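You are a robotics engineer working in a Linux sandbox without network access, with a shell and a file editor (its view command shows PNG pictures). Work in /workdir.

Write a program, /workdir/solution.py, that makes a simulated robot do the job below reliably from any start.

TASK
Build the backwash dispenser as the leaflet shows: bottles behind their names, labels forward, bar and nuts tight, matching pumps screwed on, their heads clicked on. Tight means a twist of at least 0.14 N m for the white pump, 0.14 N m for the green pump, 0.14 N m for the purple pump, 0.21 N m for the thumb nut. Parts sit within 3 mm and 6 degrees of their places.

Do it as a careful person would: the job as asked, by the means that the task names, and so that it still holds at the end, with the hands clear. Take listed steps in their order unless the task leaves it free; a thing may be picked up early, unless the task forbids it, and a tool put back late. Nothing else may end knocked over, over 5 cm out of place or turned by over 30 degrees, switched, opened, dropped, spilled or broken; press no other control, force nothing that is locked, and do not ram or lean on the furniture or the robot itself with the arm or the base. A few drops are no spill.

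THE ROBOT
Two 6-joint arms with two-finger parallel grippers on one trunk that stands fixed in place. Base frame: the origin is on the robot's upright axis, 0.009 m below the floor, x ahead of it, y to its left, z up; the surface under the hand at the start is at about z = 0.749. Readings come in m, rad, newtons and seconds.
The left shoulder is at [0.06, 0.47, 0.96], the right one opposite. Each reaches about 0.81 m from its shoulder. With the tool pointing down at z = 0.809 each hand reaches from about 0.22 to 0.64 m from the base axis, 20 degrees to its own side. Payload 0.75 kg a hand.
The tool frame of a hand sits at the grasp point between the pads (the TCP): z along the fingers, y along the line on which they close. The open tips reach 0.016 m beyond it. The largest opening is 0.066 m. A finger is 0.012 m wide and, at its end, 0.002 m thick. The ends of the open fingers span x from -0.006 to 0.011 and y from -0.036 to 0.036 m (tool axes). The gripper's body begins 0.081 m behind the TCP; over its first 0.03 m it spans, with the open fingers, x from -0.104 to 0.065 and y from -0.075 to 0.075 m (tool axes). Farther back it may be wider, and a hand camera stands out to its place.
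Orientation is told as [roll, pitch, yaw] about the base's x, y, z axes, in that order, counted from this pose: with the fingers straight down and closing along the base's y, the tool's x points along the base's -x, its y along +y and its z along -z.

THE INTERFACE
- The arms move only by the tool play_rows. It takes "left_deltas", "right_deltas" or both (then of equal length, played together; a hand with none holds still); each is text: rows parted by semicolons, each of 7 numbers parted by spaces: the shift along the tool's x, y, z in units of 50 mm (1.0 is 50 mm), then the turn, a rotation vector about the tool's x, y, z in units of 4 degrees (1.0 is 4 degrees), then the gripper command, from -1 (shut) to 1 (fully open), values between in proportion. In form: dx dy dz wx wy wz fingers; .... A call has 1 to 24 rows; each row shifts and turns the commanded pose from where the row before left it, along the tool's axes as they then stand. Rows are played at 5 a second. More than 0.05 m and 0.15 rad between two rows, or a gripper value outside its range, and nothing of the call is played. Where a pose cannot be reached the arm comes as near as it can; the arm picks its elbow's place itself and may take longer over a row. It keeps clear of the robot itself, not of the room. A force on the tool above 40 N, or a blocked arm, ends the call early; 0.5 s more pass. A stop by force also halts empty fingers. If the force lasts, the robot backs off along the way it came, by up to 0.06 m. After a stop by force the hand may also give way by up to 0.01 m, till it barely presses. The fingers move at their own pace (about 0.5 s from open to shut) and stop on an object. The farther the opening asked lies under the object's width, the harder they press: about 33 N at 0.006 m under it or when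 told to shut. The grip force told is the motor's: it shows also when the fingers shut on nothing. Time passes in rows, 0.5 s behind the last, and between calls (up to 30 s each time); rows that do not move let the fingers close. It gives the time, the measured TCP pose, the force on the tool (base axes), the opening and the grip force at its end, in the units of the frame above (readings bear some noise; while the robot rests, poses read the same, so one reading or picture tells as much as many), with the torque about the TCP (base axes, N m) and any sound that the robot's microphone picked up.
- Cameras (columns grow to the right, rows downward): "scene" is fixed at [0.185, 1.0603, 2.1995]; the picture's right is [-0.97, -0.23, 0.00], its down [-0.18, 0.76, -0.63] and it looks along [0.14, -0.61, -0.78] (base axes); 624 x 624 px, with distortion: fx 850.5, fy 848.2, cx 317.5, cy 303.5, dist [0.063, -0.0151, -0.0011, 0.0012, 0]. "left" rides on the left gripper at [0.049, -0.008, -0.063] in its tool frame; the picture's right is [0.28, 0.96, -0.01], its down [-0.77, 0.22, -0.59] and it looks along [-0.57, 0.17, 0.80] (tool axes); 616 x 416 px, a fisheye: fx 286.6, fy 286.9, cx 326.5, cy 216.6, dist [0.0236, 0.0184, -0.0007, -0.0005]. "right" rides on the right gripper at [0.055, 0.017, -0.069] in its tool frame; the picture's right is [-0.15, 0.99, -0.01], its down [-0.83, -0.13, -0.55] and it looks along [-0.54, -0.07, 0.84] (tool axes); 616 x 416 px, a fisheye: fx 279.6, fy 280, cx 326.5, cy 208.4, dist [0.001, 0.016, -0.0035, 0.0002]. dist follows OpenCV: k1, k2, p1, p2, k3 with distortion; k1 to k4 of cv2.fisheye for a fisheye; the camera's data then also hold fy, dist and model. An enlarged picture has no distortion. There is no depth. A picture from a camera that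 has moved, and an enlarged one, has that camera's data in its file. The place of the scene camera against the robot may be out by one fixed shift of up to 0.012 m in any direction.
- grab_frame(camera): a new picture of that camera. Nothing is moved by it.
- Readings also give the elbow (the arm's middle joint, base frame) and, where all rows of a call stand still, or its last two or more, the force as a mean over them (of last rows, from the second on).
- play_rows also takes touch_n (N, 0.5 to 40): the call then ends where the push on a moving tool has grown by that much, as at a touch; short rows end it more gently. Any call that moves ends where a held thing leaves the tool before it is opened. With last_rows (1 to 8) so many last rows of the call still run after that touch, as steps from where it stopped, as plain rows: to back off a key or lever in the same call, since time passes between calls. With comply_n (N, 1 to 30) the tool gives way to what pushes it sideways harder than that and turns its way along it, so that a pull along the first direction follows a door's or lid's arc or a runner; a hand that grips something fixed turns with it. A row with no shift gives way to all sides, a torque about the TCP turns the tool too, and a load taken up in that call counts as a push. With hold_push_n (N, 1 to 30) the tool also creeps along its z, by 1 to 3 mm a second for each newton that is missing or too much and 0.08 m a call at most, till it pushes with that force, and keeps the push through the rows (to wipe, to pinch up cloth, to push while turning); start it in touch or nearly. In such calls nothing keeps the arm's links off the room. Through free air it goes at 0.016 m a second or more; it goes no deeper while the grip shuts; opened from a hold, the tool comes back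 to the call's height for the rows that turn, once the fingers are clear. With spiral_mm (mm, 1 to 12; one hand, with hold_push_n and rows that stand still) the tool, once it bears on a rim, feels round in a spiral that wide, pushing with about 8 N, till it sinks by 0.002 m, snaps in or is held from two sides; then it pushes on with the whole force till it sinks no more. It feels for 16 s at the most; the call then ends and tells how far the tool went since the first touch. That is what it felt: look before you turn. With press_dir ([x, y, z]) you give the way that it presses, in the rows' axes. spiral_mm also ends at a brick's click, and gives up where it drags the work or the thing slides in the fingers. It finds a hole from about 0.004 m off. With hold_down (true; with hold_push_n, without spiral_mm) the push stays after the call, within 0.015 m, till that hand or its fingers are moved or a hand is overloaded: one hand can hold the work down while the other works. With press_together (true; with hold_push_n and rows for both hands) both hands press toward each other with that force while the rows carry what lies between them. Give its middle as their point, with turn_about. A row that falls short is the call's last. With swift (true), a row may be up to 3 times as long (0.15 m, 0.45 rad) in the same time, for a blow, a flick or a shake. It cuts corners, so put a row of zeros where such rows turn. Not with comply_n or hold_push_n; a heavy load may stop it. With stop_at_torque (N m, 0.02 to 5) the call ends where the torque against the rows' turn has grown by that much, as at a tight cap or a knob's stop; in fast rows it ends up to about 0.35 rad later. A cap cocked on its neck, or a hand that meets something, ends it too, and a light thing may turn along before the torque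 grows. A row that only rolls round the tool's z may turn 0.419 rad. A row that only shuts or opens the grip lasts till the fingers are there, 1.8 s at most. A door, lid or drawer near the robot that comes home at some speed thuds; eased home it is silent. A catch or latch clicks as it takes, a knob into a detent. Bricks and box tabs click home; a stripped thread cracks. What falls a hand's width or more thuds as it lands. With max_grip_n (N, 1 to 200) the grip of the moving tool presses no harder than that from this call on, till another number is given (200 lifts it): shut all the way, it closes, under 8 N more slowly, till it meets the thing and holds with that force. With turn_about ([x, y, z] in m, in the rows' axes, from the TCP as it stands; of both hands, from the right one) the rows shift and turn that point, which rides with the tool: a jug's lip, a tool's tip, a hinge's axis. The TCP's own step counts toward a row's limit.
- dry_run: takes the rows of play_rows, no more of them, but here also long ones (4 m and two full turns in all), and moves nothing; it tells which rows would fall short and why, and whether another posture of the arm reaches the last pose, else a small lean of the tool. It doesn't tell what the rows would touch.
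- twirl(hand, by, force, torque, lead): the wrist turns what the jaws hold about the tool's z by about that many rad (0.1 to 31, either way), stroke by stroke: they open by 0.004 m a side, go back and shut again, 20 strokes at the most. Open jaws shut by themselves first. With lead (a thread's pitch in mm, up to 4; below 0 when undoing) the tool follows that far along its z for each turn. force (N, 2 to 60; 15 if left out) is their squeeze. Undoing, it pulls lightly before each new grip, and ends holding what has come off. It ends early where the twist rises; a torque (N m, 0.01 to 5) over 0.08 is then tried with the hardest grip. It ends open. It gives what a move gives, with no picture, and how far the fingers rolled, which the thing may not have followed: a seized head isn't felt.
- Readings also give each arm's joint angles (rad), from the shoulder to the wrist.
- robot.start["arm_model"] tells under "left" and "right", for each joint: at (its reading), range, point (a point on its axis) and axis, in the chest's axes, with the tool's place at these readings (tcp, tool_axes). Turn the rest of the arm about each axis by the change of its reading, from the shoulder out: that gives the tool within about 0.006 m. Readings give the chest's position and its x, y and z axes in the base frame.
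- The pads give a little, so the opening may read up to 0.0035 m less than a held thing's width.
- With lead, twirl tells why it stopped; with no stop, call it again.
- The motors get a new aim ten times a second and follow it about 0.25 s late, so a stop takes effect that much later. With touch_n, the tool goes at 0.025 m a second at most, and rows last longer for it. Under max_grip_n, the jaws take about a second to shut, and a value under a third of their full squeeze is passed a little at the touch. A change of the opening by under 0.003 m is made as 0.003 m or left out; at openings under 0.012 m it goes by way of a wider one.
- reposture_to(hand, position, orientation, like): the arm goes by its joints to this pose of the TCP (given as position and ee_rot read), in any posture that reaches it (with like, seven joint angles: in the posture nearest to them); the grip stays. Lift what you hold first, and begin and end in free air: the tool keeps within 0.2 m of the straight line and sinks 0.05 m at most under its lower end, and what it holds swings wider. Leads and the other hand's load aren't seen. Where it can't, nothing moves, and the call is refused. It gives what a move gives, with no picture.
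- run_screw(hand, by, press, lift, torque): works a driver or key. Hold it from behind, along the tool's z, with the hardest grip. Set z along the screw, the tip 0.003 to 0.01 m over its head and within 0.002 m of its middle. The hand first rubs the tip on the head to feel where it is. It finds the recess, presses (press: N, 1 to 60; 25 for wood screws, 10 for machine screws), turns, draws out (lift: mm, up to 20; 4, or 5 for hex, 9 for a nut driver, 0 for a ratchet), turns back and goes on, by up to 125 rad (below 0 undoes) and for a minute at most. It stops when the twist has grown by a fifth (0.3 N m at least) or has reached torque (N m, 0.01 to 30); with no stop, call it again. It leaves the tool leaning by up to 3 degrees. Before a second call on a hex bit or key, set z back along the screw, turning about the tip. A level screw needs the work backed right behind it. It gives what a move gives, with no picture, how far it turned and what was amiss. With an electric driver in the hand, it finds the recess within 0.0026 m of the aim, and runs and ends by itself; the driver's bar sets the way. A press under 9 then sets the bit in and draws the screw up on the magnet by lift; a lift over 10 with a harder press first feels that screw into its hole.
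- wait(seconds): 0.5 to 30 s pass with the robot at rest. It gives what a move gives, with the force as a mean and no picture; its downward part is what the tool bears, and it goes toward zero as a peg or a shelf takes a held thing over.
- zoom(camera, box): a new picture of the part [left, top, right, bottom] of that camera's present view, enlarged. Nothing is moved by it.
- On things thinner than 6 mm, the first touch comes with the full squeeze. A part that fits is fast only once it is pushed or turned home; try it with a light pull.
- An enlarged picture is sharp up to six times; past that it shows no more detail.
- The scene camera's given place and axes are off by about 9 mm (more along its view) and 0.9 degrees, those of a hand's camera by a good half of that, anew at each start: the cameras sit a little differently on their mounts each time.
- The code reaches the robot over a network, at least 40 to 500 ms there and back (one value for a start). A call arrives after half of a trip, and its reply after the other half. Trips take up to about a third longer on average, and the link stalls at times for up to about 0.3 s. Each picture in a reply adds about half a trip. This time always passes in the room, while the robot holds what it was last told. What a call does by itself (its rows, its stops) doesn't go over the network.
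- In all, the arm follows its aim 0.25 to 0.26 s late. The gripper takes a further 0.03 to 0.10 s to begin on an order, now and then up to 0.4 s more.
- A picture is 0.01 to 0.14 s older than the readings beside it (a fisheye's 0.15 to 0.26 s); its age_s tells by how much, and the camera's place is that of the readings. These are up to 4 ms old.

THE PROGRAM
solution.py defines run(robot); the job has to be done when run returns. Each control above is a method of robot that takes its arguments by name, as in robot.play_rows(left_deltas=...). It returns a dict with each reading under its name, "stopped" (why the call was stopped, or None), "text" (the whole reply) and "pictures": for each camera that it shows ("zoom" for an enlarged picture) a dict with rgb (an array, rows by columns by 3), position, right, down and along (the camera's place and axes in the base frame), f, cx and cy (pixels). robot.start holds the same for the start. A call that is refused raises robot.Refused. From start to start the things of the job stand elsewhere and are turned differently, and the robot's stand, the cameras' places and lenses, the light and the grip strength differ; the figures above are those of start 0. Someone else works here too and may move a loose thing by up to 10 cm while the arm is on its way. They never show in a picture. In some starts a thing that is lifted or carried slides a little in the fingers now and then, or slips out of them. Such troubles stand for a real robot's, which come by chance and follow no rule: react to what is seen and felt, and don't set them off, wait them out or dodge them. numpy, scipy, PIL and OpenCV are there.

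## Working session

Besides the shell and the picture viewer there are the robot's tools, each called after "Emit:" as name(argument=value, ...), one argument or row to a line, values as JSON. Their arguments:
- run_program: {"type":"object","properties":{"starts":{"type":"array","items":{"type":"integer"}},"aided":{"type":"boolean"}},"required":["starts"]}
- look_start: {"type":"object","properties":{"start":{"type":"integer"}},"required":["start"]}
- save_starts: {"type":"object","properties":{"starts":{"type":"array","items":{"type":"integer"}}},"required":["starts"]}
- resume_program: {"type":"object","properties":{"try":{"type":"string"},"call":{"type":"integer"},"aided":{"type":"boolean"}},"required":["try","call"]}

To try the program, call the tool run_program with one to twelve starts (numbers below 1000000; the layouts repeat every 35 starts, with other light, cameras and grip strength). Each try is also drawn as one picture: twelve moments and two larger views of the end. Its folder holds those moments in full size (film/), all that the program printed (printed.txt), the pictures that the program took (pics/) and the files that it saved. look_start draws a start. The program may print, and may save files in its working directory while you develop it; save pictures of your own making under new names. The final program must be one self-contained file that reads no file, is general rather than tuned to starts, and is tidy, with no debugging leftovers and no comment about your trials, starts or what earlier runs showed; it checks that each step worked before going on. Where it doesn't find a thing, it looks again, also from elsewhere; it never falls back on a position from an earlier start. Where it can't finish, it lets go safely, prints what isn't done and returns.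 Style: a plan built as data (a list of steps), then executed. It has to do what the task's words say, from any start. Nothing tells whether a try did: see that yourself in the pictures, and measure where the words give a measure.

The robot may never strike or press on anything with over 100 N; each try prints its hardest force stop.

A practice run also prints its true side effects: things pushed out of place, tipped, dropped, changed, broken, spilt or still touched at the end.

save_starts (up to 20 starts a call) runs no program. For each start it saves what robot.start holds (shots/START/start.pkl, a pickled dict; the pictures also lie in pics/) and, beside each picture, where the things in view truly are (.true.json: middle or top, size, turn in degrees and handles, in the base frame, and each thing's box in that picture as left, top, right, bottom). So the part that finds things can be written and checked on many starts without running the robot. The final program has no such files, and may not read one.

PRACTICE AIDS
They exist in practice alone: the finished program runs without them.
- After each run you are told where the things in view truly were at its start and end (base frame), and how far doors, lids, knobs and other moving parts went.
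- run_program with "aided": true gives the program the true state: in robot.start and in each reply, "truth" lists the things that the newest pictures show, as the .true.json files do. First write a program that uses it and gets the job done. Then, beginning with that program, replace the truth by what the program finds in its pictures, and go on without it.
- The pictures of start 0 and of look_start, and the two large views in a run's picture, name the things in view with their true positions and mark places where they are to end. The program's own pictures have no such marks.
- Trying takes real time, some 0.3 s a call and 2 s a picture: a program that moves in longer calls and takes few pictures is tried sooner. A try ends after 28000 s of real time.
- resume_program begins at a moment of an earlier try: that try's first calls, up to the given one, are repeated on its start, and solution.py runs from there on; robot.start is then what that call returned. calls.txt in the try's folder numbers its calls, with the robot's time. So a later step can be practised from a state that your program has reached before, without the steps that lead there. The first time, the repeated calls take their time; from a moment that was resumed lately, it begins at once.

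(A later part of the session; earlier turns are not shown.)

Emit:
run_program(
  starts=[118,119,120,121,122,123,124,125,126,127,128,129],
  aided=true,
)

```text
start 118: the program ran to its end; ended at 1298 s after 727 calls; force stops 0; side effects: none; picture: runs/054_start118/film.png
truly, at the start (base frame, m): dispenser base middle [0.599, -0.063, 0.804], turned -54.0 degrees; white shampoo bottle middle [0.675, 0.171, 0.803], turned -118.0 degrees; green conditioner bottle middle [0.686, 0.255, 0.803], turned -133.0 degrees; purple toner bottle middle [0.615, 0.307, 0.803], turned -146.0 degrees; locking bar middle [0.528, 0.295, 0.762], turned -60.0 degrees; white pump middle [0.628, -0.33, 0.818], turned -129.0 degrees; white pump head middle [0.497, -0.312, 0.757], turned -128.0 degrees; green pump middle [0.615, -0.274, 0.818], turned 105.0 degrees; green pump head middle [0.444, -0.293, 0.757], turned 129.0 degrees; purple pump middle [0.641, -0.386, 0.818], turned -29.0 degrees; purple pump head middle [0.343, -0.403, 0.757], turned -8.0 degrees; thumb nut middle [0.339, -0.201, 0.754], turned -94.0 degrees; thumb nut middle [0.367, -0.32, 0.754], turned -101.0 degrees; pump stand middle [0.628, -0.33, 0.794], turned -77.0 degrees; bar rest middle [0.526, 0.297, 0.754], turned -93.0 degrees
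truly, at the end (base frame, m): dispenser base middle [0.349, -0.019, 0.804], turned -93.0 degrees; white shampoo bottle middle [0.354, 0.05, 0.814], turned -94.0 degrees; green conditioner bottle middle [0.348, -0.02, 0.814], turned -93.0 degrees; purple toner bottle middle [0.344, -0.089, 0.814], turned -93.0 degrees; locking bar middle [0.367, -0.022, 0.862], turned -92.0 degrees; white pump middle [0.628, -0.33, 0.818], turned -129.0 degrees; white pump head middle [0.497, -0.312, 0.757], turned -128.0 degrees; green pump middle [0.615, -0.274, 0.818], turned 105.0 degrees; green pump head middle [0.444, -0.293, 0.757], turned 129.0 degrees; purple pump middle [0.641, -0.386, 0.818], turned -29.0 degrees; purple pump head middle [0.343, -0.403, 0.757], turned -8.0 degrees; thumb nut middle [0.475, -0.171, 0.754], turned -102.0 degrees; thumb nut middle [0.367, -0.32, 0.754], turned -101.0 degrees
('Stopped: the bar is nowhere to be seen. Not done: lay the locking bar on; screw thumb nut 1 tight; screw thu

start 119: the program ran to its end; ended at 2814 s after 1466 calls; force stops 0; side effects: none; picture: runs/054_start119/film.png
truly, at the start (base frame, m): dispenser base middle [0.459, 0.113, 0.801], turned 178.0 degrees; white shampoo bottle middle [0.431, 0.386, 0.8], turned -101.0 degrees; green conditioner bottle middle [0.451, 0.468, 0.8], turned -46.0 degrees; purple toner bottle middle [0.545, 0.229, 0.8], turned -84.0 degrees; locking bar middle [0.305, 0.401, 0.757], turned 99.0 degrees; white pump middle [0.563, -0.214, 0.816], turned 2.0 degrees; white pump head middle [0.454, -0.037, 0.753], turned -95.0 degrees; green pump middle [0.53, -0.165, 0.816], turned 96.0 degrees; green pump head middle [0.358, -0.184, 0.753], turned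 -64.0 degrees; purple pump middle [0.496, -0.116, 0.816], turned -173.0 degrees; purple pump head middle [0.411, -0.284, 0.753], turned -19.0 degrees; thumb nut middle [0.321, -0.16, 0.75], turned -59.0 degrees; thumb nut middle [0.411, -0.141, 0.75], turned 115.0 degrees; bar rest middle [0.308, 0.402, 0.748], turned -97.0 degrees; pump stand middle [0.53, -0.165, 0.791], turned -56.0 degrees
truly, at the end (base frame, m): dispenser base middle [0.341, 0.033, 0.801], turned 118.0 degrees; white shampoo bottle middle [0.374, -0.031, 0.811], turned 118.0 degrees; green conditioner bottle middle [0.341, 0.032, 0.811], turned 118.0 degrees; purple toner bottle middle [0.308, 0.096, 0.811], turned 118.0 degrees; locking bar middle [0.34, 0.033, 0.845], turned 118.0 degrees; white pump middle [0.374, -0.031, 0.832], turned 82.0 degrees; white pump head middle [0.384, -0.026, 0.891], turned 117.0 degrees; green pump middle [0.341, 0.032, 0.832], turned 177.0 degrees; green pump head middle [0.35, 0.037, 0.891], turned 117.0 degrees; purple pump middle [0.308, 0.096, 0.832], turned -115.0 degrees; purple pump head middle [0.317, 0.102, 0.891], turned 119.0 degrees; thumb nut middle [0.279, 0.151, 0.855], turned -71.0 degrees; thumb nut middle [0.403, -0.085, 0.855], turned -28.0 degrees

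start 120: the program ran to its end; ended at 3175 s after 1861 calls; force stops 0; side effects: none; picture: runs/054_start120/film.png
truly, at the start (base frame, m): dispenser base middle [0.504, 0.116, 0.802], turned -177.0 degrees; white shampoo bottle middle [0.656, 0.399, 0.8], turned -103.0 degrees; green conditioner bottle middle [0.5, 0.3, 0.8], turned -11.0 degrees; purple toner bottle middle [0.544, 0.416, 0.8], turned -69.0 degrees; locking bar middle [0.419, 0.417, 0.753], turned -106.0 degrees; white pump middle [0.678, -0.082, 0.817], turned -4.0 degrees; white pump head middle [0.637, -0.302, 0.749], turned -154.0 degrees; green pump middle [0.662, -0.21, 0.817], turned -123.0 degrees; green pump head middle [0.407, -0.095, 0.749], turned -95.0 degrees; purple pump middle [0.67, -0.146, 0.817], turned 3.0 degrees; purple pump head middle [0.517, -0.034, 0.749], turned 33.0 degrees; thumb nut middle [0.503, -0.29, 0.746], turned -139.0 degrees; thumb nut middle [0.383, -0.225, 0.746], turned -81.0 degrees
truly, at the end (base frame, m): dispenser base middle [0.38, -0.027, 0.802], turned -81.0 degrees; white shampoo bottle middle [0.367, 0.05, 0.813], turned -82.0 degrees; green conditioner bottle middle [0.446, 0.499, 0.766], turned -129.0 degrees; purple toner bottle middle [0.392, -0.105, 0.813], turned -81.0 degrees; locking bar middle [0.381, -0.027, 0.849], turned 99.0 degrees; white pump middle [0.367, 0.05, 0.835], turned 7.0 degrees; white pump head middle [0.637, -0.302, 0.749], turned -154.0 degrees; green pump middle [0.652, 0.016, 0.755], turned 20.0 degrees; green pump head middle [0.392, -0.311, 0.749], turned -7.0 degrees; purple pump middle [0.67, -0.147, 0.817], turned 3.0 degrees; purple pump head middle [0.526, -0.207, 0.749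], turned 39.0 degrees; thumb nut middle [0.356, 0.115, 0.86], turned 44.0 degrees; thumb nut middle [0.403, -0.17, 0.86], turned 138.0 degrees
('Stopped: too many tries went wrong. Not done: screw the green pump tight; screw the purple pump tight; click

start 121: the program ran to its end; ended at 1817 s after 1322 calls; force stops 0; side effects: none; picture: runs/054_start121/film.png
truly, at the start (base frame, m): dispenser base middle [0.409, -0.109, 0.804], turned 142.0 degrees; white shampoo bottle middle [0.433, 0.118, 0.803], turned -92.0 degrees; green conditioner bottle middle [0.472, 0.239, 0.803], turned -39.0 degrees; purple toner bottle middle [0.407, 0.33, 0.803], turned -131.0 degrees; locking bar middle [0.29, 0.212, 0.76], turned 102.0 degrees; white pump middle [0.605, -0.351, 0.819], turned 24.0 degrees; white pump head middle [0.417, -0.304, 0.755], turned 13.0 degrees; green pump middle [0.616, -0.23, 0.819], turned 125.0 degrees; green pump head middle [0.471, -0.351, 0.755], turned -30.0 degrees; purple pump middle [0.611, -0.29, 0.819], turned 152.0 degrees; purple pump head middle [0.43, -0.452, 0.755], turned -75.0 degrees; thumb nut middle [0.294, -0.313, 0.752], turned -62.0 degrees; thumb nut middle [0.413, -0.517, 0.752], turned -126.0 degrees; bar rest middle [0.288, 0.215, 0.751], turned -98.0 degrees; pump stand middle [0.611, -0.29, 0.794], turned -95.0 degrees
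truly, at the end (base frame, m): dispenser base middle [0.359, -0.068, 0.804], turned 140.0 degrees; white shampoo bottle middle [0.416, -0.114, 0.814], turned 140.0 degrees; green conditioner bottle middle [0.359, -0.068, 0.814], turned 140.0 degrees; purple toner bottle middle [0.302, -0.02, 0.814], turned 140.0 degrees; locking bar middle [0.358, -0.068, 0.849], turned 140.0 degrees; white pump middle [0.416, -0.114, 0.835], turned 31.0 degrees; white pump head middle [0.423, -0.106, 0.895], turned 140.0 degrees; green pump middle [0.359, -0.068, 0.835], turned 128.0 degrees; green pump head middle [0.365, -0.06, 0.895], turned 139.0 degrees; purple pump middle [0.302, -0.02, 0.835], turned 172.0 degrees; purple pump head middle [0.309, -0.013, 0.895], turned 139.0 degrees; thumb nut middle [0.463, -0.154, 0.858], turned -20.0 degrees; thumb nut middle [0.254, 0.018, 0.858], turned -66.0 degrees

start 122: the program ran to its end; ended at 2556 s after 1683 calls; force stops 0; side effects: none; picture: runs/054_start122/film.png
truly, at the start (base frame, m): dispenser base middle [0.587, -0.038, 0.81], turned 80.0 degrees; white shampoo bottle middle [0.577, 0.369, 0.809], turned -76.0 degrees; green conditioner bottle middle [0.65, 0.295, 0.809], turned -112.0 degrees; purple toner bottle middle [0.545, 0.201, 0.809], turned 105.0 degrees; locking bar middle [0.464, 0.236, 0.762], turned -112.0 degrees; white pump middle [0.606, -0.421, 0.826], turned -96.0 degrees; white pump head middle [0.353, -0.162, 0.758], turned -33.0 degrees; green pump middle [0.652, -0.375, 0.826], turned -80.0 degrees; green pump head middle [0.445, -0.405, 0.758], turned -133.0 degrees; purple pump middle [0.698, -0.328, 0.826], turned -167.0 degrees; purple pump head middle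 [0.367, -0.327, 0.758], turned -83.0 degrees; thumb nut middle [0.412, -0.193, 0.754], turned -105.0 degrees; thumb nut middle [0.407, -0.268, 0.754], turned -76.0 degrees; bar rest middle [0.463, 0.232, 0.753], turned -95.0 degrees
truly, at the end (base frame, m): dispenser base middle [0.381, -0.025, 0.81], turned 90.0 degrees; white shampoo bottle middle [0.382, -0.104, 0.822], turned 90.0 degrees; green conditioner bottle middle [0.381, -0.025, 0.822], turned 90.0 degrees; purple toner bottle middle [0.381, 0.053, 0.822], turned 90.0 degrees; locking bar middle [0.38, -0.024, 0.858], turned -90.0 degrees; white pump middle [0.382, -0.104, 0.844], turned 21.0 degrees; white pump head middle [0.393, -0.104, 0.909], turned 90.0 degrees; green pump middle [0.381, -0.025, 0.844], turned 23.0 degrees; green pump head middle [0.392, -0.025, 0.908], turned 90.0 degrees; purple pump middle [0.381, 0.053, 0.844], turned -61.0 degrees; purple pump head middle [0.392, 0.053, 0.909], turned 92.0 degrees; thumb nut middle [0.381, -0.171, 0.869], turned -15.0 degrees; thumb nut middle [0.381, 0.12, 0.869], turned -103.0 degrees

start 123: the program ran to its end; ended at 283 s after 145 calls; force stops 0; side effects: none; picture: runs/054_start123/film.png
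truly, at the start (base frame, m): dispenser base middle [0.481, -0.073, 0.793], turned 164.0 degrees; white shampoo bottle middle [0.622, 0.25, 0.792], turned -111.0 degrees; green conditioner bottle middle [0.535, 0.328, 0.792], turned -12.0 degrees; purple toner bottle middle [0.492, 0.142, 0.792], turned -70.0 degrees; locking bar middle [0.347, 0.284, 0.751], turned -68.0 degrees; white pump middle [0.569, -0.323, 0.807], turned 78.0 degrees; white pump head middle [0.438, -0.489, 0.747], turned 24.0 degrees; green pump middle [0.597, -0.435, 0.807], turned -126.0 degrees; green pump head middle [0.436, -0.239, 0.747], turned 120.0 degrees; purple pump middle [0.583, -0.379, 0.807], turned 102.0 degrees; purple pump head middle [0.46, -0.419, 0.747], turned -117.0 degrees; thumb nut middle [0.305, -0.234, 0.744], turned 77.0 degrees; thumb nut middle [0.343, -0.278, 0.744], turned -37.0 degrees; pump stand middle [0.583, -0.379, 0.784], turned -76.0 degrees; bar rest middle [0.352, 0.281, 0.743], turned -56.0 degrees
truly, at the end (base frame, m): dispenser base middle [0.481, -0.073, 0.793], turned 164.0 degrees; white shampoo bottle middle [0.622, 0.25, 0.792], turned -111.0 degrees; green conditioner bottle middle [0.535, 0.328, 0.792], turned -12.0 degrees; purple toner bottle middle [0.492, 0.142, 0.792], turned -70.0 degrees; locking bar middle [0.347, 0.284, 0.751], turned -68.0 degrees; white pump middle [0.569, -0.323, 0.807], turned 78.0 degrees; white pump head middle [0.438, -0.489, 0.747], turned 24.0 degrees; green pump middle [0.597, -0.435, 0.807], turned -126.0 degrees; green pump head middle [0.436, -0.239, 0.747], turned 120.0 degrees; purple pump middle [0.583, -0.379, 0.807], turned 102.0 degrees; purple pump head middle [0.46, -0.419, 0.747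], turned -117.0 degrees; thumb nut middle [0.305, -0.234, 0.744], turned 77.0 degrees; thumb nut middle [0.343, -0.278, 0.744], turned -37.0 degrees
("Stopped: the white bottle is nowhere to be seen. Not done: find the parts; find the bottles' labels; bring t

start 124: the program ran to its end; ended at 2386 s after 1479 calls; force stops 0; side effects: none; picture: runs/054_start124/film.png
truly, at the start (base frame, m): dispenser base middle [0.465, 0.002, 0.806], turned -178.0 degrees; white shampoo bottle middle [0.528, 0.271, 0.805], turned -124.0 degrees; green conditioner bottle middle [0.48, 0.112, 0.805], turned -148.0 degrees; purple toner bottle middle [0.593, 0.332, 0.805], turned -107.0 degrees; locking bar middle [0.361, 0.313, 0.759], turned 114.0 degrees; white pump middle [0.584, -0.293, 0.822], turned 131.0 degrees; white pump head middle [0.519, -0.165, 0.755], turned -32.0 degrees; green pump middle [0.589, -0.356, 0.822], turned 163.0 degrees; green pump head middle [0.388, -0.212, 0.755], turned -91.0 degrees; purple pump middle [0.594, -0.42, 0.822], turned 49.0 degrees; purple pump head middle [0.341, -0.362, 0.755], turned -120.0 degrees; thumb nut middle [0.311, -0.111, 0.751], turned -101.0 degrees; thumb nut middle [0.461, -0.315, 0.751], turned -83.0 degrees; bar rest middle [0.362, 0.315, 0.75], turned -61.0 degrees; pump stand middle [0.589, -0.356, 0.795], turned -86.0 degrees
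truly, at the end (base frame, m): dispenser base middle [0.307, -0.028, 0.806], turned -83.0 degrees; white shampoo bottle middle [0.297, 0.048, 0.817], turned -83.0 degrees; green conditioner bottle middle [0.308, -0.028, 0.817], turned -83.0 degrees; purple toner bottle middle [0.317, -0.105, 0.817], turned -83.0 degrees; locking bar middle [0.307, -0.03, 0.853], turned 97.0 degrees; white pump middle [0.297, 0.048, 0.839], turned -59.0 degrees; white pump head middle [0.286, 0.047, 0.902], turned -82.0 degrees; green pump middle [0.308, -0.028, 0.839], turned -25.0 degrees; green pump head middle [0.297, -0.029, 0.902], turned -83.0 degrees; purple pump middle [0.317, -0.105, 0.839], turned -127.0 degrees; purple pump head middle [0.305, -0.106, 0.902], turned -82.0 degrees; thumb nut middle [0.29, 0.113, 0.863], turned 104.0 degrees; thumb nut middle [0.325, -0.17, 0.863], turned -7.0 degrees

start 125: the program ran to its end; ended at 2349 s after 1653 calls; force stops 0; side effects: none; picture: runs/054_start125/film.png
truly, at the start (base frame, m): dispenser base middle [0.438, -0.057, 0.789], turned -4.0 degrees; white shampoo bottle middle [0.578, 0.185, 0.788], turned -70.0 degrees; green conditioner bottle middle [0.703, 0.295, 0.788], turned -124.0 degrees; purple toner bottle middle [0.587, 0.325, 0.788], turned -64.0 degrees; locking bar middle [0.431, 0.297, 0.747], turned -116.0 degrees; white pump middle [0.563, -0.216, 0.804], turned -127.0 degrees; white pump head middle [0.448, -0.271, 0.742], turned 157.0 degrees; green pump middle [0.558, -0.274, 0.804], turned -80.0 degrees; green pump head middle [0.344, -0.353, 0.742], turned 93.0 degrees; purple pump middle [0.553, -0.332, 0.804], turned 174.0 degrees; purple pump head middle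 [0.379, -0.254, 0.742], turned -68.0 degrees; thumb nut middle [0.342, -0.17, 0.739], turned -103.0 degrees; thumb nut middle [0.499, -0.406, 0.739], turned -115.0 degrees; pump stand middle [0.558, -0.274, 0.78], turned -95.0 degrees; bar rest middle [0.435, 0.297, 0.738], turned -134.0 degrees; leaflet middle [0.735, -0.159, 0.859], turned -95.0 degrees
truly, at the end (base frame, m): dispenser base middle [0.321, -0.038, 0.789], turned 88.0 degrees; white shampoo bottle middle [0.318, -0.108, 0.799], turned 88.0 degrees; green conditioner bottle middle [0.321, -0.038, 0.799], turned 88.0 degrees; purple toner bottle middle [0.324, 0.032, 0.799], turned 86.0 degrees; locking bar middle [0.32, -0.039, 0.832], turned 88.0 degrees; white pump middle [0.318, -0.108, 0.819], turned 23.0 degrees; white pump head middle [0.328, -0.109, 0.877], turned 87.0 degrees; green pump middle [0.321, -0.038, 0.819], turned 95.0 degrees; green pump head middle [0.332, -0.038, 0.877], turned 88.0 degrees; purple pump middle [0.324, 0.032, 0.819], turned 0.0 degrees; purple pump head middle [0.334, 0.032, 0.877], turned 87.0 degrees; thumb nut middle [0.316, -0.168, 0.842], turned 65.0 degrees; thumb nut middle [0.326, 0.092, 0.842], turned -13.0 degrees

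start 126: the program ran to its end; ended at 2244 s after 1379 calls; force stops 0; side effects: none; picture: runs/054_start126/film.png
truly, at the start (base frame, m): dispenser base middle [0.436, -0.011, 0.797], turned -162.0 degrees; white shampoo bottle middle [0.635, 0.226, 0.796], turned -113.0 degrees; green conditioner bottle middle [0.573, 0.139, 0.796], turned 119.0 degrees; purple toner bottle middle [0.626, 0.325, 0.796], turned -97.0 degrees; locking bar middle [0.383, 0.273, 0.752], turned 87.0 degrees; white pump middle [0.454, -0.34, 0.812], turned -90.0 degrees; white pump head middle [0.33, -0.319, 0.747], turned 105.0 degrees; green pump middle [0.446, -0.402, 0.812], turned 110.0 degrees; green pump head middle [0.271, -0.231, 0.747], turned -26.0 degrees; purple pump middle [0.463, -0.279, 0.812], turned -23.0 degrees; purple pump head middle [0.361, -0.272, 0.747], turned 75.0 degrees; thumb nut middle [0.415, -0.154, 0.744], turned -65.0 degrees; thumb nut middle [0.263, -0.429, 0.744], turned -133.0 degrees; pump stand middle [0.454, -0.34, 0.787], turned -98.0 degrees; bar rest middle [0.385, 0.277, 0.743], turned -87.0 degrees; leaflet middle [0.73, -0.1, 0.864], turned -97.0 degrees
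truly, at the end (base frame, m): dispenser base middle [0.3, -0.053, 0.797], turned -89.0 degrees; white shampoo bottle middle [0.298, 0.021, 0.808], turned -89.0 degrees; green conditioner bottle middle [0.3, -0.052, 0.808], turned -89.0 degrees; purple toner bottle middle [0.302, -0.127, 0.808], turned -89.0 degrees; locking bar middle [0.3, -0.053, 0.843], turned 91.0 degrees; white pump middle [0.298, 0.021, 0.829], turned -63.0 degrees; white pump head middle [0.287, 0.021, 0.89], turned -89.0 degrees; green pump middle [0.3, -0.052, 0.829], turned 153.0 degrees; green pump head middle [0.289, -0.053, 0.89], turned -89.0 degrees; purple pump middle [0.302, -0.127, 0.829], turned -21.0 degrees; purple pump head middle [0.291, -0.128, 0.89], turned -89.0 degrees; thumb nut middle [0.298, 0.085, 0.853], turned -19.0 degrees; thumb nut middle [0.302, -0.191, 0.853], turned -23.0 degrees

start 127: the program ran to its end; ended at 2340 s after 1406 calls; force stops 0; side effects: none; picture: runs/054_start127/film.png
truly, at the start (base frame, m): dispenser base middle [0.486, -0.151, 0.801], turned -93.0 degrees; white shampoo bottle middle [0.568, 0.198, 0.799], turned -111.0 degrees; green conditioner bottle middle [0.555, 0.112, 0.799], turned -84.0 degrees; purple toner bottle middle [0.503, 0.285, 0.799], turned 179.0 degrees; locking bar middle [0.356, 0.096, 0.751], turned 82.0 degrees; white pump middle [0.505, -0.498, 0.816], turned 163.0 degrees; white pump head middle [0.403, -0.505, 0.748], turned 85.0 degrees; green pump middle [0.549, -0.449, 0.816], turned -167.0 degrees; green pump head middle [0.309, -0.405, 0.748], turned -61.0 degrees; purple pump middle [0.592, -0.4, 0.816], turned -145.0 degrees; purple pump head middle [0.345,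 -0.539, 0.748], turned -138.0 degrees; thumb nut middle [0.261, -0.242, 0.744], turned -95.0 degrees; thumb nut middle [0.243, -0.396, 0.744], turned -99.0 degrees; bar rest middle [0.355, 0.095, 0.742], turned -106.0 degrees; pump stand middle [0.549, -0.449, 0.789], turned -132.0 degrees
truly, at the end (base frame, m): dispenser base middle [0.385, -0.072, 0.801], turned -33.0 degrees; white shampoo bottle middle [0.318, -0.027, 0.812], turned -34.0 degrees; green conditioner bottle middle [0.385, -0.071, 0.812], turned -33.0 degrees; purple toner bottle middle [0.452, -0.115, 0.812], turned -33.0 degrees; locking bar middle [0.386, -0.072, 0.849], turned -33.0 degrees; white pump middle [0.318, -0.027, 0.834], turned -34.0 degrees; white pump head middle [0.312, -0.037, 0.899], turned -34.0 degrees; green pump middle [0.385, -0.071, 0.834], turned -10.0 degrees; green pump head middle [0.379, -0.08, 0.899], turned -34.0 degrees; purple pump middle [0.452, -0.115, 0.834], turned -4.0 degrees; purple pump head middle [0.445, -0.125, 0.899], turned -34.0 degrees; thumb nut middle [0.507, -0.152, 0.859], turned -124.0 degrees; thumb nut middle [0.263, 0.009, 0.859], turned -84.0 degrees

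start 128: the program ran to its end; ended at 2126 s after 1512 calls; force stops 0; side effects: none; picture: runs/054_start128/film.png
truly, at the start (base frame, m): dispenser base middle [0.438, -0.034, 0.792], turned 9.0 degrees; white shampoo bottle middle [0.494, 0.347, 0.791], turned -94.0 degrees; green conditioner bottle middle [0.427, 0.078, 0.791], turned -178.0 degrees; purple toner bottle middle [0.586, 0.307, 0.791], turned -137.0 degrees; locking bar middle [0.353, 0.289, 0.75], turned -104.0 degrees; white pump middle [0.452, -0.284, 0.806], turned -18.0 degrees; white pump head middle [0.375, -0.164, 0.745], turned -79.0 degrees; green pump middle [0.459, -0.4, 0.806], turned -160.0 degrees; green pump head middle [0.353, -0.253, 0.745], turned -92.0 degrees; purple pump middle [0.455, -0.342, 0.806], turned 96.0 degrees; purple pump head middle [0.269, -0.326, 0.745], turned -79.0 degrees; thumb nut middle [0.322, -0.191, 0.742], turned -89.0 degrees; thumb nut middle [0.226, -0.225, 0.742], turned -57.0 degrees; pump stand middle [0.455, -0.342, 0.782], turned -86.0 degrees; bar rest middle [0.357, 0.291, 0.741], turned -93.0 degrees; leaflet middle [0.741, -0.127, 0.861], turned -107.0 degrees
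truly, at the end (base frame, m): dispenser base middle [0.328, -0.014, 0.792], turned -55.0 degrees; white shampoo bottle middle [0.287, 0.043, 0.802], turned -55.0 degrees; green conditioner bottle middle [0.328, -0.013, 0.802], turned -55.0 degrees; purple toner bottle middle [0.369, -0.071, 0.802], turned -55.0 degrees; locking bar middle [0.329, -0.014, 0.835], turned -55.0 degrees; white pump middle [0.287, 0.043, 0.822], turned -3.0 degrees; white pump head middle [0.279, 0.037, 0.88], turned -55.0 degrees; green pump middle [0.328, -0.013, 0.822], turned -140.0 degrees; green pump head middle [0.32, -0.019, 0.879], turned -55.0 degrees; purple pump middle [0.369, -0.071, 0.822], turned 84.0 degrees; purple pump head middle [0.36, -0.077, 0.879], turned -55.0 degrees; thumb nut middle [0.403, -0.12, 0.844], turned 71.0 degrees; thumb nut middle [0.253, 0.092, 0.844], turned 2.0 degrees

start 129: the program ran to its end; ended at 2524 s after 1404 calls; force stops 0; side effects: none; picture: runs/054_start129/film.png
truly, at the start (base frame, m): dispenser base middle [0.545, -0.038, 0.798], turned -108.0 degrees; white shampoo bottle middle [0.4, 0.201, 0.796], turned -99.0 degrees; green conditioner bottle middle [0.41, 0.304, 0.796], turned -90.0 degrees; purple toner bottle middle [0.537, 0.42, 0.796], turned -22.0 degrees; locking bar middle [0.314, 0.313, 0.751], turned -86.0 degrees; white pump middle [0.579, -0.326, 0.813], turned -29.0 degrees; white pump head middle [0.48, -0.296, 0.746], turned -68.0 degrees; green pump middle [0.553, -0.267, 0.813], turned 111.0 degrees; green pump head middle [0.278, -0.309, 0.746], turned -105.0 degrees; purple pump middle [0.605, -0.385, 0.813], turned -112.0 degrees; purple pump head middle [0.468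, -0.385, 0.746], turned -55.0 degrees; thumb nut middle [0.323, -0.194, 0.742], turned -91.0 degrees; thumb nut middle [0.416, -0.159, 0.742], turned -75.0 degrees; bar rest middle [0.314, 0.313, 0.741], turned -91.0 degrees
truly, at the end (base frame, m): dispenser base middle [0.358, -0.029, 0.798], turned -52.0 degrees; white shampoo bottle middle [0.31, 0.032, 0.809], turned -52.0 degrees; green conditioner bottle middle [0.358, -0.029, 0.809], turned -53.0 degrees; purple toner bottle middle [0.406, -0.09, 0.809], turned -53.0 degrees; locking bar middle [0.357, -0.029, 0.845], turned 128.0 degrees; white pump middle [0.31, 0.032, 0.831], turned -51.0 degrees; white pump head middle [0.301, 0.025, 0.894], turned -52.0 degrees; green pump middle [0.358, -0.029, 0.831], turned 72.0 degrees; green pump head middle [0.349, -0.036, 0.894], turned -52.0 degrees; purple pump middle [0.406, -0.09, 0.831], turned -123.0 degrees; purple pump head middle [0.397, -0.097, 0.894], turned -54.0 degrees; thumb nut middle [0.27, 0.084, 0.855], turned -26.0 degrees; thumb nut middle [0.446, -0.143, 0.855], turned 173.0 degrees
```

```bash
cd /workdir && python3 sumlog.py 054 | cut -c1-220 | head -80; wc -l src/*.py dev/*.py
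```

```text
== 118 727/1292  7 lay the locking bar on cpu61 J12 BAD 9 ['bar [ 2.2 19.4 34.7] y1 t90']
    502 !! the left tool went since the first touch: [-0.0009, 0.002, 0.0004]
    503 !! the left tool went since the first touch: [-0.0001, -0.001, -0.0004]
    504 !! the left tool went since the first touch: [0.0004, -0.0004, 0.0]
    541 !! the left tool went since the first touch: [-0.0004, 0.0006, -0.0064] | (left hand): it 
    543 !! the left tool went since the first touch: [0.0005, 0.0018, 0.0003]
    544 !! the left tool went since the first touch: [-0.009, 0.0011, 0.0012]
    546 MOVED dispenser base [-6. 4. 3.] yaw 1.0 tilt 5 since 507
    546 MOVED white shampoo bottle [-7. 6. 2.] yaw 1.0 tilt 5 since 507
    546 MOVED green conditioner bottle [-7. 5. 2.] yaw 1.0 tilt 5 since 507
== 119 1466/2813  15 click the purple head on cpu148 J12 ok
    79 MOVED nut [396. -45. 750.] 0
    79 EXC the nut is not where it was
== 120 1861/3174  11 screw the green pump tight cpu124 J12 BAD 6 ['bottle [-487.2  141.1  -77.4] y-48 t90']
    565 !! the left tool went since the first touch: [-0.0017, 0.0007, 0.0001]
    566 !! the left tool went since the first touch: [-0.0015, -0.0027, -0.0045]
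    567 !! the left tool went since the first touch: [-0.0038, 0.0003, -0.0006]
    569 MOVED white shampoo bottle [-6. 0. 1.] yaw 0.0 tilt 4 since 539
    569 MOVED green conditioner bottle [-8. 0. 3.] yaw 0.0 tilt 8 since 539
    593 !! the left tool went since the first touch: [0.0, -0.002, -0.0121] | (left hand): it sank
    595 !! the left tool went since the first touch: [-0.0044, 0.001, 0.0001]
    596 !! the left tool went since the first touch: [0.0006, -0.0021, -0.0054] | (left hand): it 
    602,746 EXC the bar doesn't sit right
== 121 1322/1817  15 click the purple head on cpu93 J12 ok
    1279 EXC the purple head isn't clicked on
== 122 1683/2556  15 click the purple head on cpu110 J12 ok
    669 EXC the bar doesn't sit right
    1014 EXC the nut isn't screwed down
== 123 145/279  0 find the parts cpu0 J12 BAD 12 ['bar [ 245.4 -330.8  -90.6] y128 t0']
    144 EXC Failed the white bottle is nowhere to be seen
== 124 1479/2385  15 click the purple head on cpu94 J12 ok
== 125 1653/2349  15 click the purple head on cpu142 J12 BAD 1 ['head [ 74.8 -11.2   1.9] y-1 t3']
    880 EXC the nut isn't screwed down
    1044 EXC the white pump isn't screwed down
    1231 EXC the purple bottle is not where it was
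== 126 1379/2243  15 click the purple head on cpu91 J12 ok
== 127 1406/2339  15 click the purple head on cpu109 J12 ok
    475 MOVED locking bar [59. 27. 0.] yaw 0.0 tilt 0 since 468
    475 EXC the bar is not where it was
== 128 1512/2126  15 click the purple head on cpu101 J12 ok
    625 EXC the stud is not where it was
== 129 1404/2523  15 click the purple head on cpu205 J12 ok
    1282 MOVED purple pump head [ 2. 82. 0.] yaw -12.0 tilt 0 since 1276
    1282 EXC the purple head is not where it was
   183 src/a_base.py
   399 src/b_arm.py
   142 src/c_calib.py
   240 src/d_model.py
   166 src/e_fit.py
   423 src/f_bench.py
   379 src/g_plan.py
   209 src/h_rig.py
   351 src/i_moves.py
   191 src/j_job.py
    77 dev/common.py
    26 dev/drop.py
    17 dev/e1.py
    11 dev/e2.py
    15 dev/e3.py
   195 dev/log.py
    16 dev/ring.py
    37 dev/slip.py
    27 dev/stir.py
    24 dev/survey.py
     6 dev/wrong.py
  3134 total
```

```bash
cd /workdir && cat src/j_job.py
```

```text
# ---------------------------------------------------------------- the steps

def find_parts(rig):
    points, views = calibrate(rig.arms, rig.scene)
    rig.bench.find_leaflet(points)
    overhead = rig.survey()
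    rig.level(views + rig.views)
    rig.bench.find_edges(overhead)
    rig.views = views + rig.views


def face_label_forward(bottle):
    side = bottle.prints.argmax()
    bottle.pose, bottle.prints = bottle.pose @ frame(axes=rot_z(side * np.pi / 2)), np.roll(bottle.prints, -side)


def read_label(rig, bottle):
    """Find the bottle's labelled side, going round to look at sides that haven't shown yet."""
    if not rig.views:
        rig.survey()
    unvisited = {0, 1, 2, 3}
    while True:
        bottle.prints = np.array([lettering(bottle, side, rig.views, rig.bench.but(bottle)) for side in range(4)])
        if np.diff(np.sort(bottle.prints))[-1] > 0.85 or not unvisited:
            return face_label_forward(bottle)
        side = max(unvisited, key=bottle.prints.item)
        unvisited.remove(side)
        rig.views += filter(None, [rig.face_view(*bottle_side(bottle, side))])


def read_labels(rig):
    for bottle in rig.bench.all("bottle"):
        if not bottle.prints.any() and not bottle.is_over_seat:
            read_label(rig, bottle)


def bring_base(rig):
    for _ in range(14):
        pulls, in_the_way, ghosts = plan_pulls(rig, rig.chance)
        for thing in sorted(in_the_way, key=lambda thing: rig.nearest_arm(thing.place).distance(thing.place)):
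            later_seat = ghosts[-1].at(0, 0, 12 if thing.kind == "bottle" else 110)
            carry(rig, thing, staging_leg(rig, thing, later_seat, ghosts))
        if not pulls:
            return
        tow(rig, pulls[0])
    raise Failed("the base won't come within reach")


def read_names(rig):
    """Find the side of the base that bears the names, and with them each bottle's pocket."""
    bench, base = rig.bench, rig.bench.base
    for side in sorted((-1, 1), key=lambda side: side * base.pose[0, 1]):
        view = rig.face_view(name_plates(base, side).reshape(-1, 3), side * base.pose[:3, 1])
        colours = view and colours_of_names(base, side, view, bench.things)
        if colours:
            break
    else:
        raise Setback("the names don't show", base)
    if side > 0:
        base.pose = base.pose @ frame(axes=rot_z(np.pi))
        for stud in bench.all("stud"):
            stud.along = -stud.along
    for slot, colour in zip((side, 0, -side), colours):
        bench.one("bottle", colour).along = slot * PITCH


def shows_blank(rig, bottle):
    view = rig.face_view(*bottle_side(bottle, 0))
    return view is not None and lettering(bottle, 0, [view], rig.bench.but(bottle)) < -0.3


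def stand_bottle(rig, colour):
    bottle = rig.bench.one("bottle", colour)
    carry_in(rig, bottle)
    if all(shows_blank(rig, bottle) for _ in range(2)):
        bottle.mounted, bottle.prints[0] = False, bottle.prints.min() - 1
        face_label_forward(bottle)
        raise Setback(f"the {bottle} shows a blank side")


def lay_bar(rig):
    carry_in(rig, rig.bench.one("bar"))


def fit_nut(rig, number):
    nut = rig.bench.all("nut")[number]
    carry_in(rig, nut)
    screw_down(rig, nut, 0.21)


def fit_pump(rig, colour):
    pump = rig.bench.one("pump", colour)
    carry_in(rig, pump)
    screw_down(rig, pump, 0.14)


def fit_head(rig, colour):
    head = rig.bench.one("head", colour)
    head.host.pose = frame(head.host.place, rig.bench.base.pose[:3, :3])
    carry_in(rig, head)
    press_home(rig, head)
    aim_spout(rig, head)


def find_at_seat(rig, thing):
    """Look whether a lost thing sits in or on its seat."""
    arm, descent = rig.nearest_arm(thing.place), descent_of(thing)
    top = thing.seat[:3, 3] + UP * (descent.mouth + GRIPS[thing.kind].height * thing.size / 1000)
    arm.set_opening(FULL_OPENING)
    rig.travel(arm, arm.drawn_in(plumb_grip(arm, top + UP * 0.045, 0)))
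    views, found = [arm.camera.look_at(Thing(thing.kind, thing.seat, thing.size), 0.03)], []
    for height in np.arange(0, descent.mouth + 0.005, 0.005):
        trial = Thing(thing.kind, frame(thing.seat[:3, 3] + UP * height, upright(thing.pose)[:3, :3]), thing.size)
        found.append((fit(trial, views, leeway(0.003, 0.002, 0.05, 0.05), rig.bench.things), trial))
    support, trial = max(found, key=lambda entry: entry[0])
    if support > 1.2 * BORNE_OUT:
        rig.bench.enter(thing, trial)
        thing.mounted = is_seated(rig, arm, thing, descent.loose + 0.003)


def recover(rig):
    """Empty the hands, find what is lost, and stand up what has fallen."""
    bench = rig.bench
    for arm in rig.arms:
        if arm.held:
            set_down(rig, arm, arm.held.taken_from)
        elif arm.fingers == -1:
            let_go(arm)
    if not bench.is_known:
        return
    for thing in [thing for thing in bench.missing if thing.host and (thing.host.mounted or thing.host is bench.base)]:
        if thing.is_over_seat or thing.bottom > thing.seat[2, 3] and norm(gap(thing.seat, thing.pose)[:2]) < 0.15:
            find_at_seat(rig, thing)
    if bench.missing:
        rig.survey()
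    for thing in bench.parts:
        if thing.has_fallen:
            stand_up(rig, thing)
    read_labels(rig)


Step = namedtuple("Step", "text action arguments", defaults=[()])
PLAN = [
    Step("find the parts", find_parts),
    Step("find the bottles' labels", read_labels),
    Step("bring the base within reach", bring_base),
    Step("read the names on the base", read_names),
    *(Step(f"stand the {colour} bottle behind its name", stand_bottle, (colour,)) for colour in GREENNESS),
    Step("lay the locking bar on", lay_bar),
    *(Step(f"screw thumb nut {number + 1} tight", fit_nut, (number,)) for number in range(2)),
    *(Step(f"screw the {colour} pump tight", fit_pump, (colour,)) for colour in GREENNESS),
    *(Step(f"click the {colour} head on", fit_head, (colour,)) for colour in GREENNESS),
]


def carry_out(rig, step):
    """Do the step. After a setback, put things in order and try again."""
    for attempt in range(8):
        try:
            if attempt:
                recover(rig)
            return step.action(rig, *step.arguments)
        except Setback as setback:
            print(f"While trying to {step.text}: {setback}.")
            rig.bench.lose(*setback.lost)
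    raise Failed("too many tries went wrong")


def withdraw(rig, arm):
    """Put down what the hand holds, and take it out of the way."""
    if arm.held:
        with contextlib.suppress(Failed):
            set_down(rig, arm, arm.held.taken_from)
    with contextlib.suppress(Failed):
        if arm.fingers == -1:
            let_go(arm)
        rig.park(arm)


def run(robot):
    rig = Rig(robot)
    for number, step in enumerate(PLAN):
        try:
            carry_out(rig, step)
        except (Failed, robot.Refused) as trouble:
            print(f"Stopped: {trouble}. Not done: " + "; ".join(step.text for step in PLAN[number:]))
            break
    for arm in sorted(rig.arms, key=lambda arm: arm.fingers):
        withdraw(rig, arm)
```

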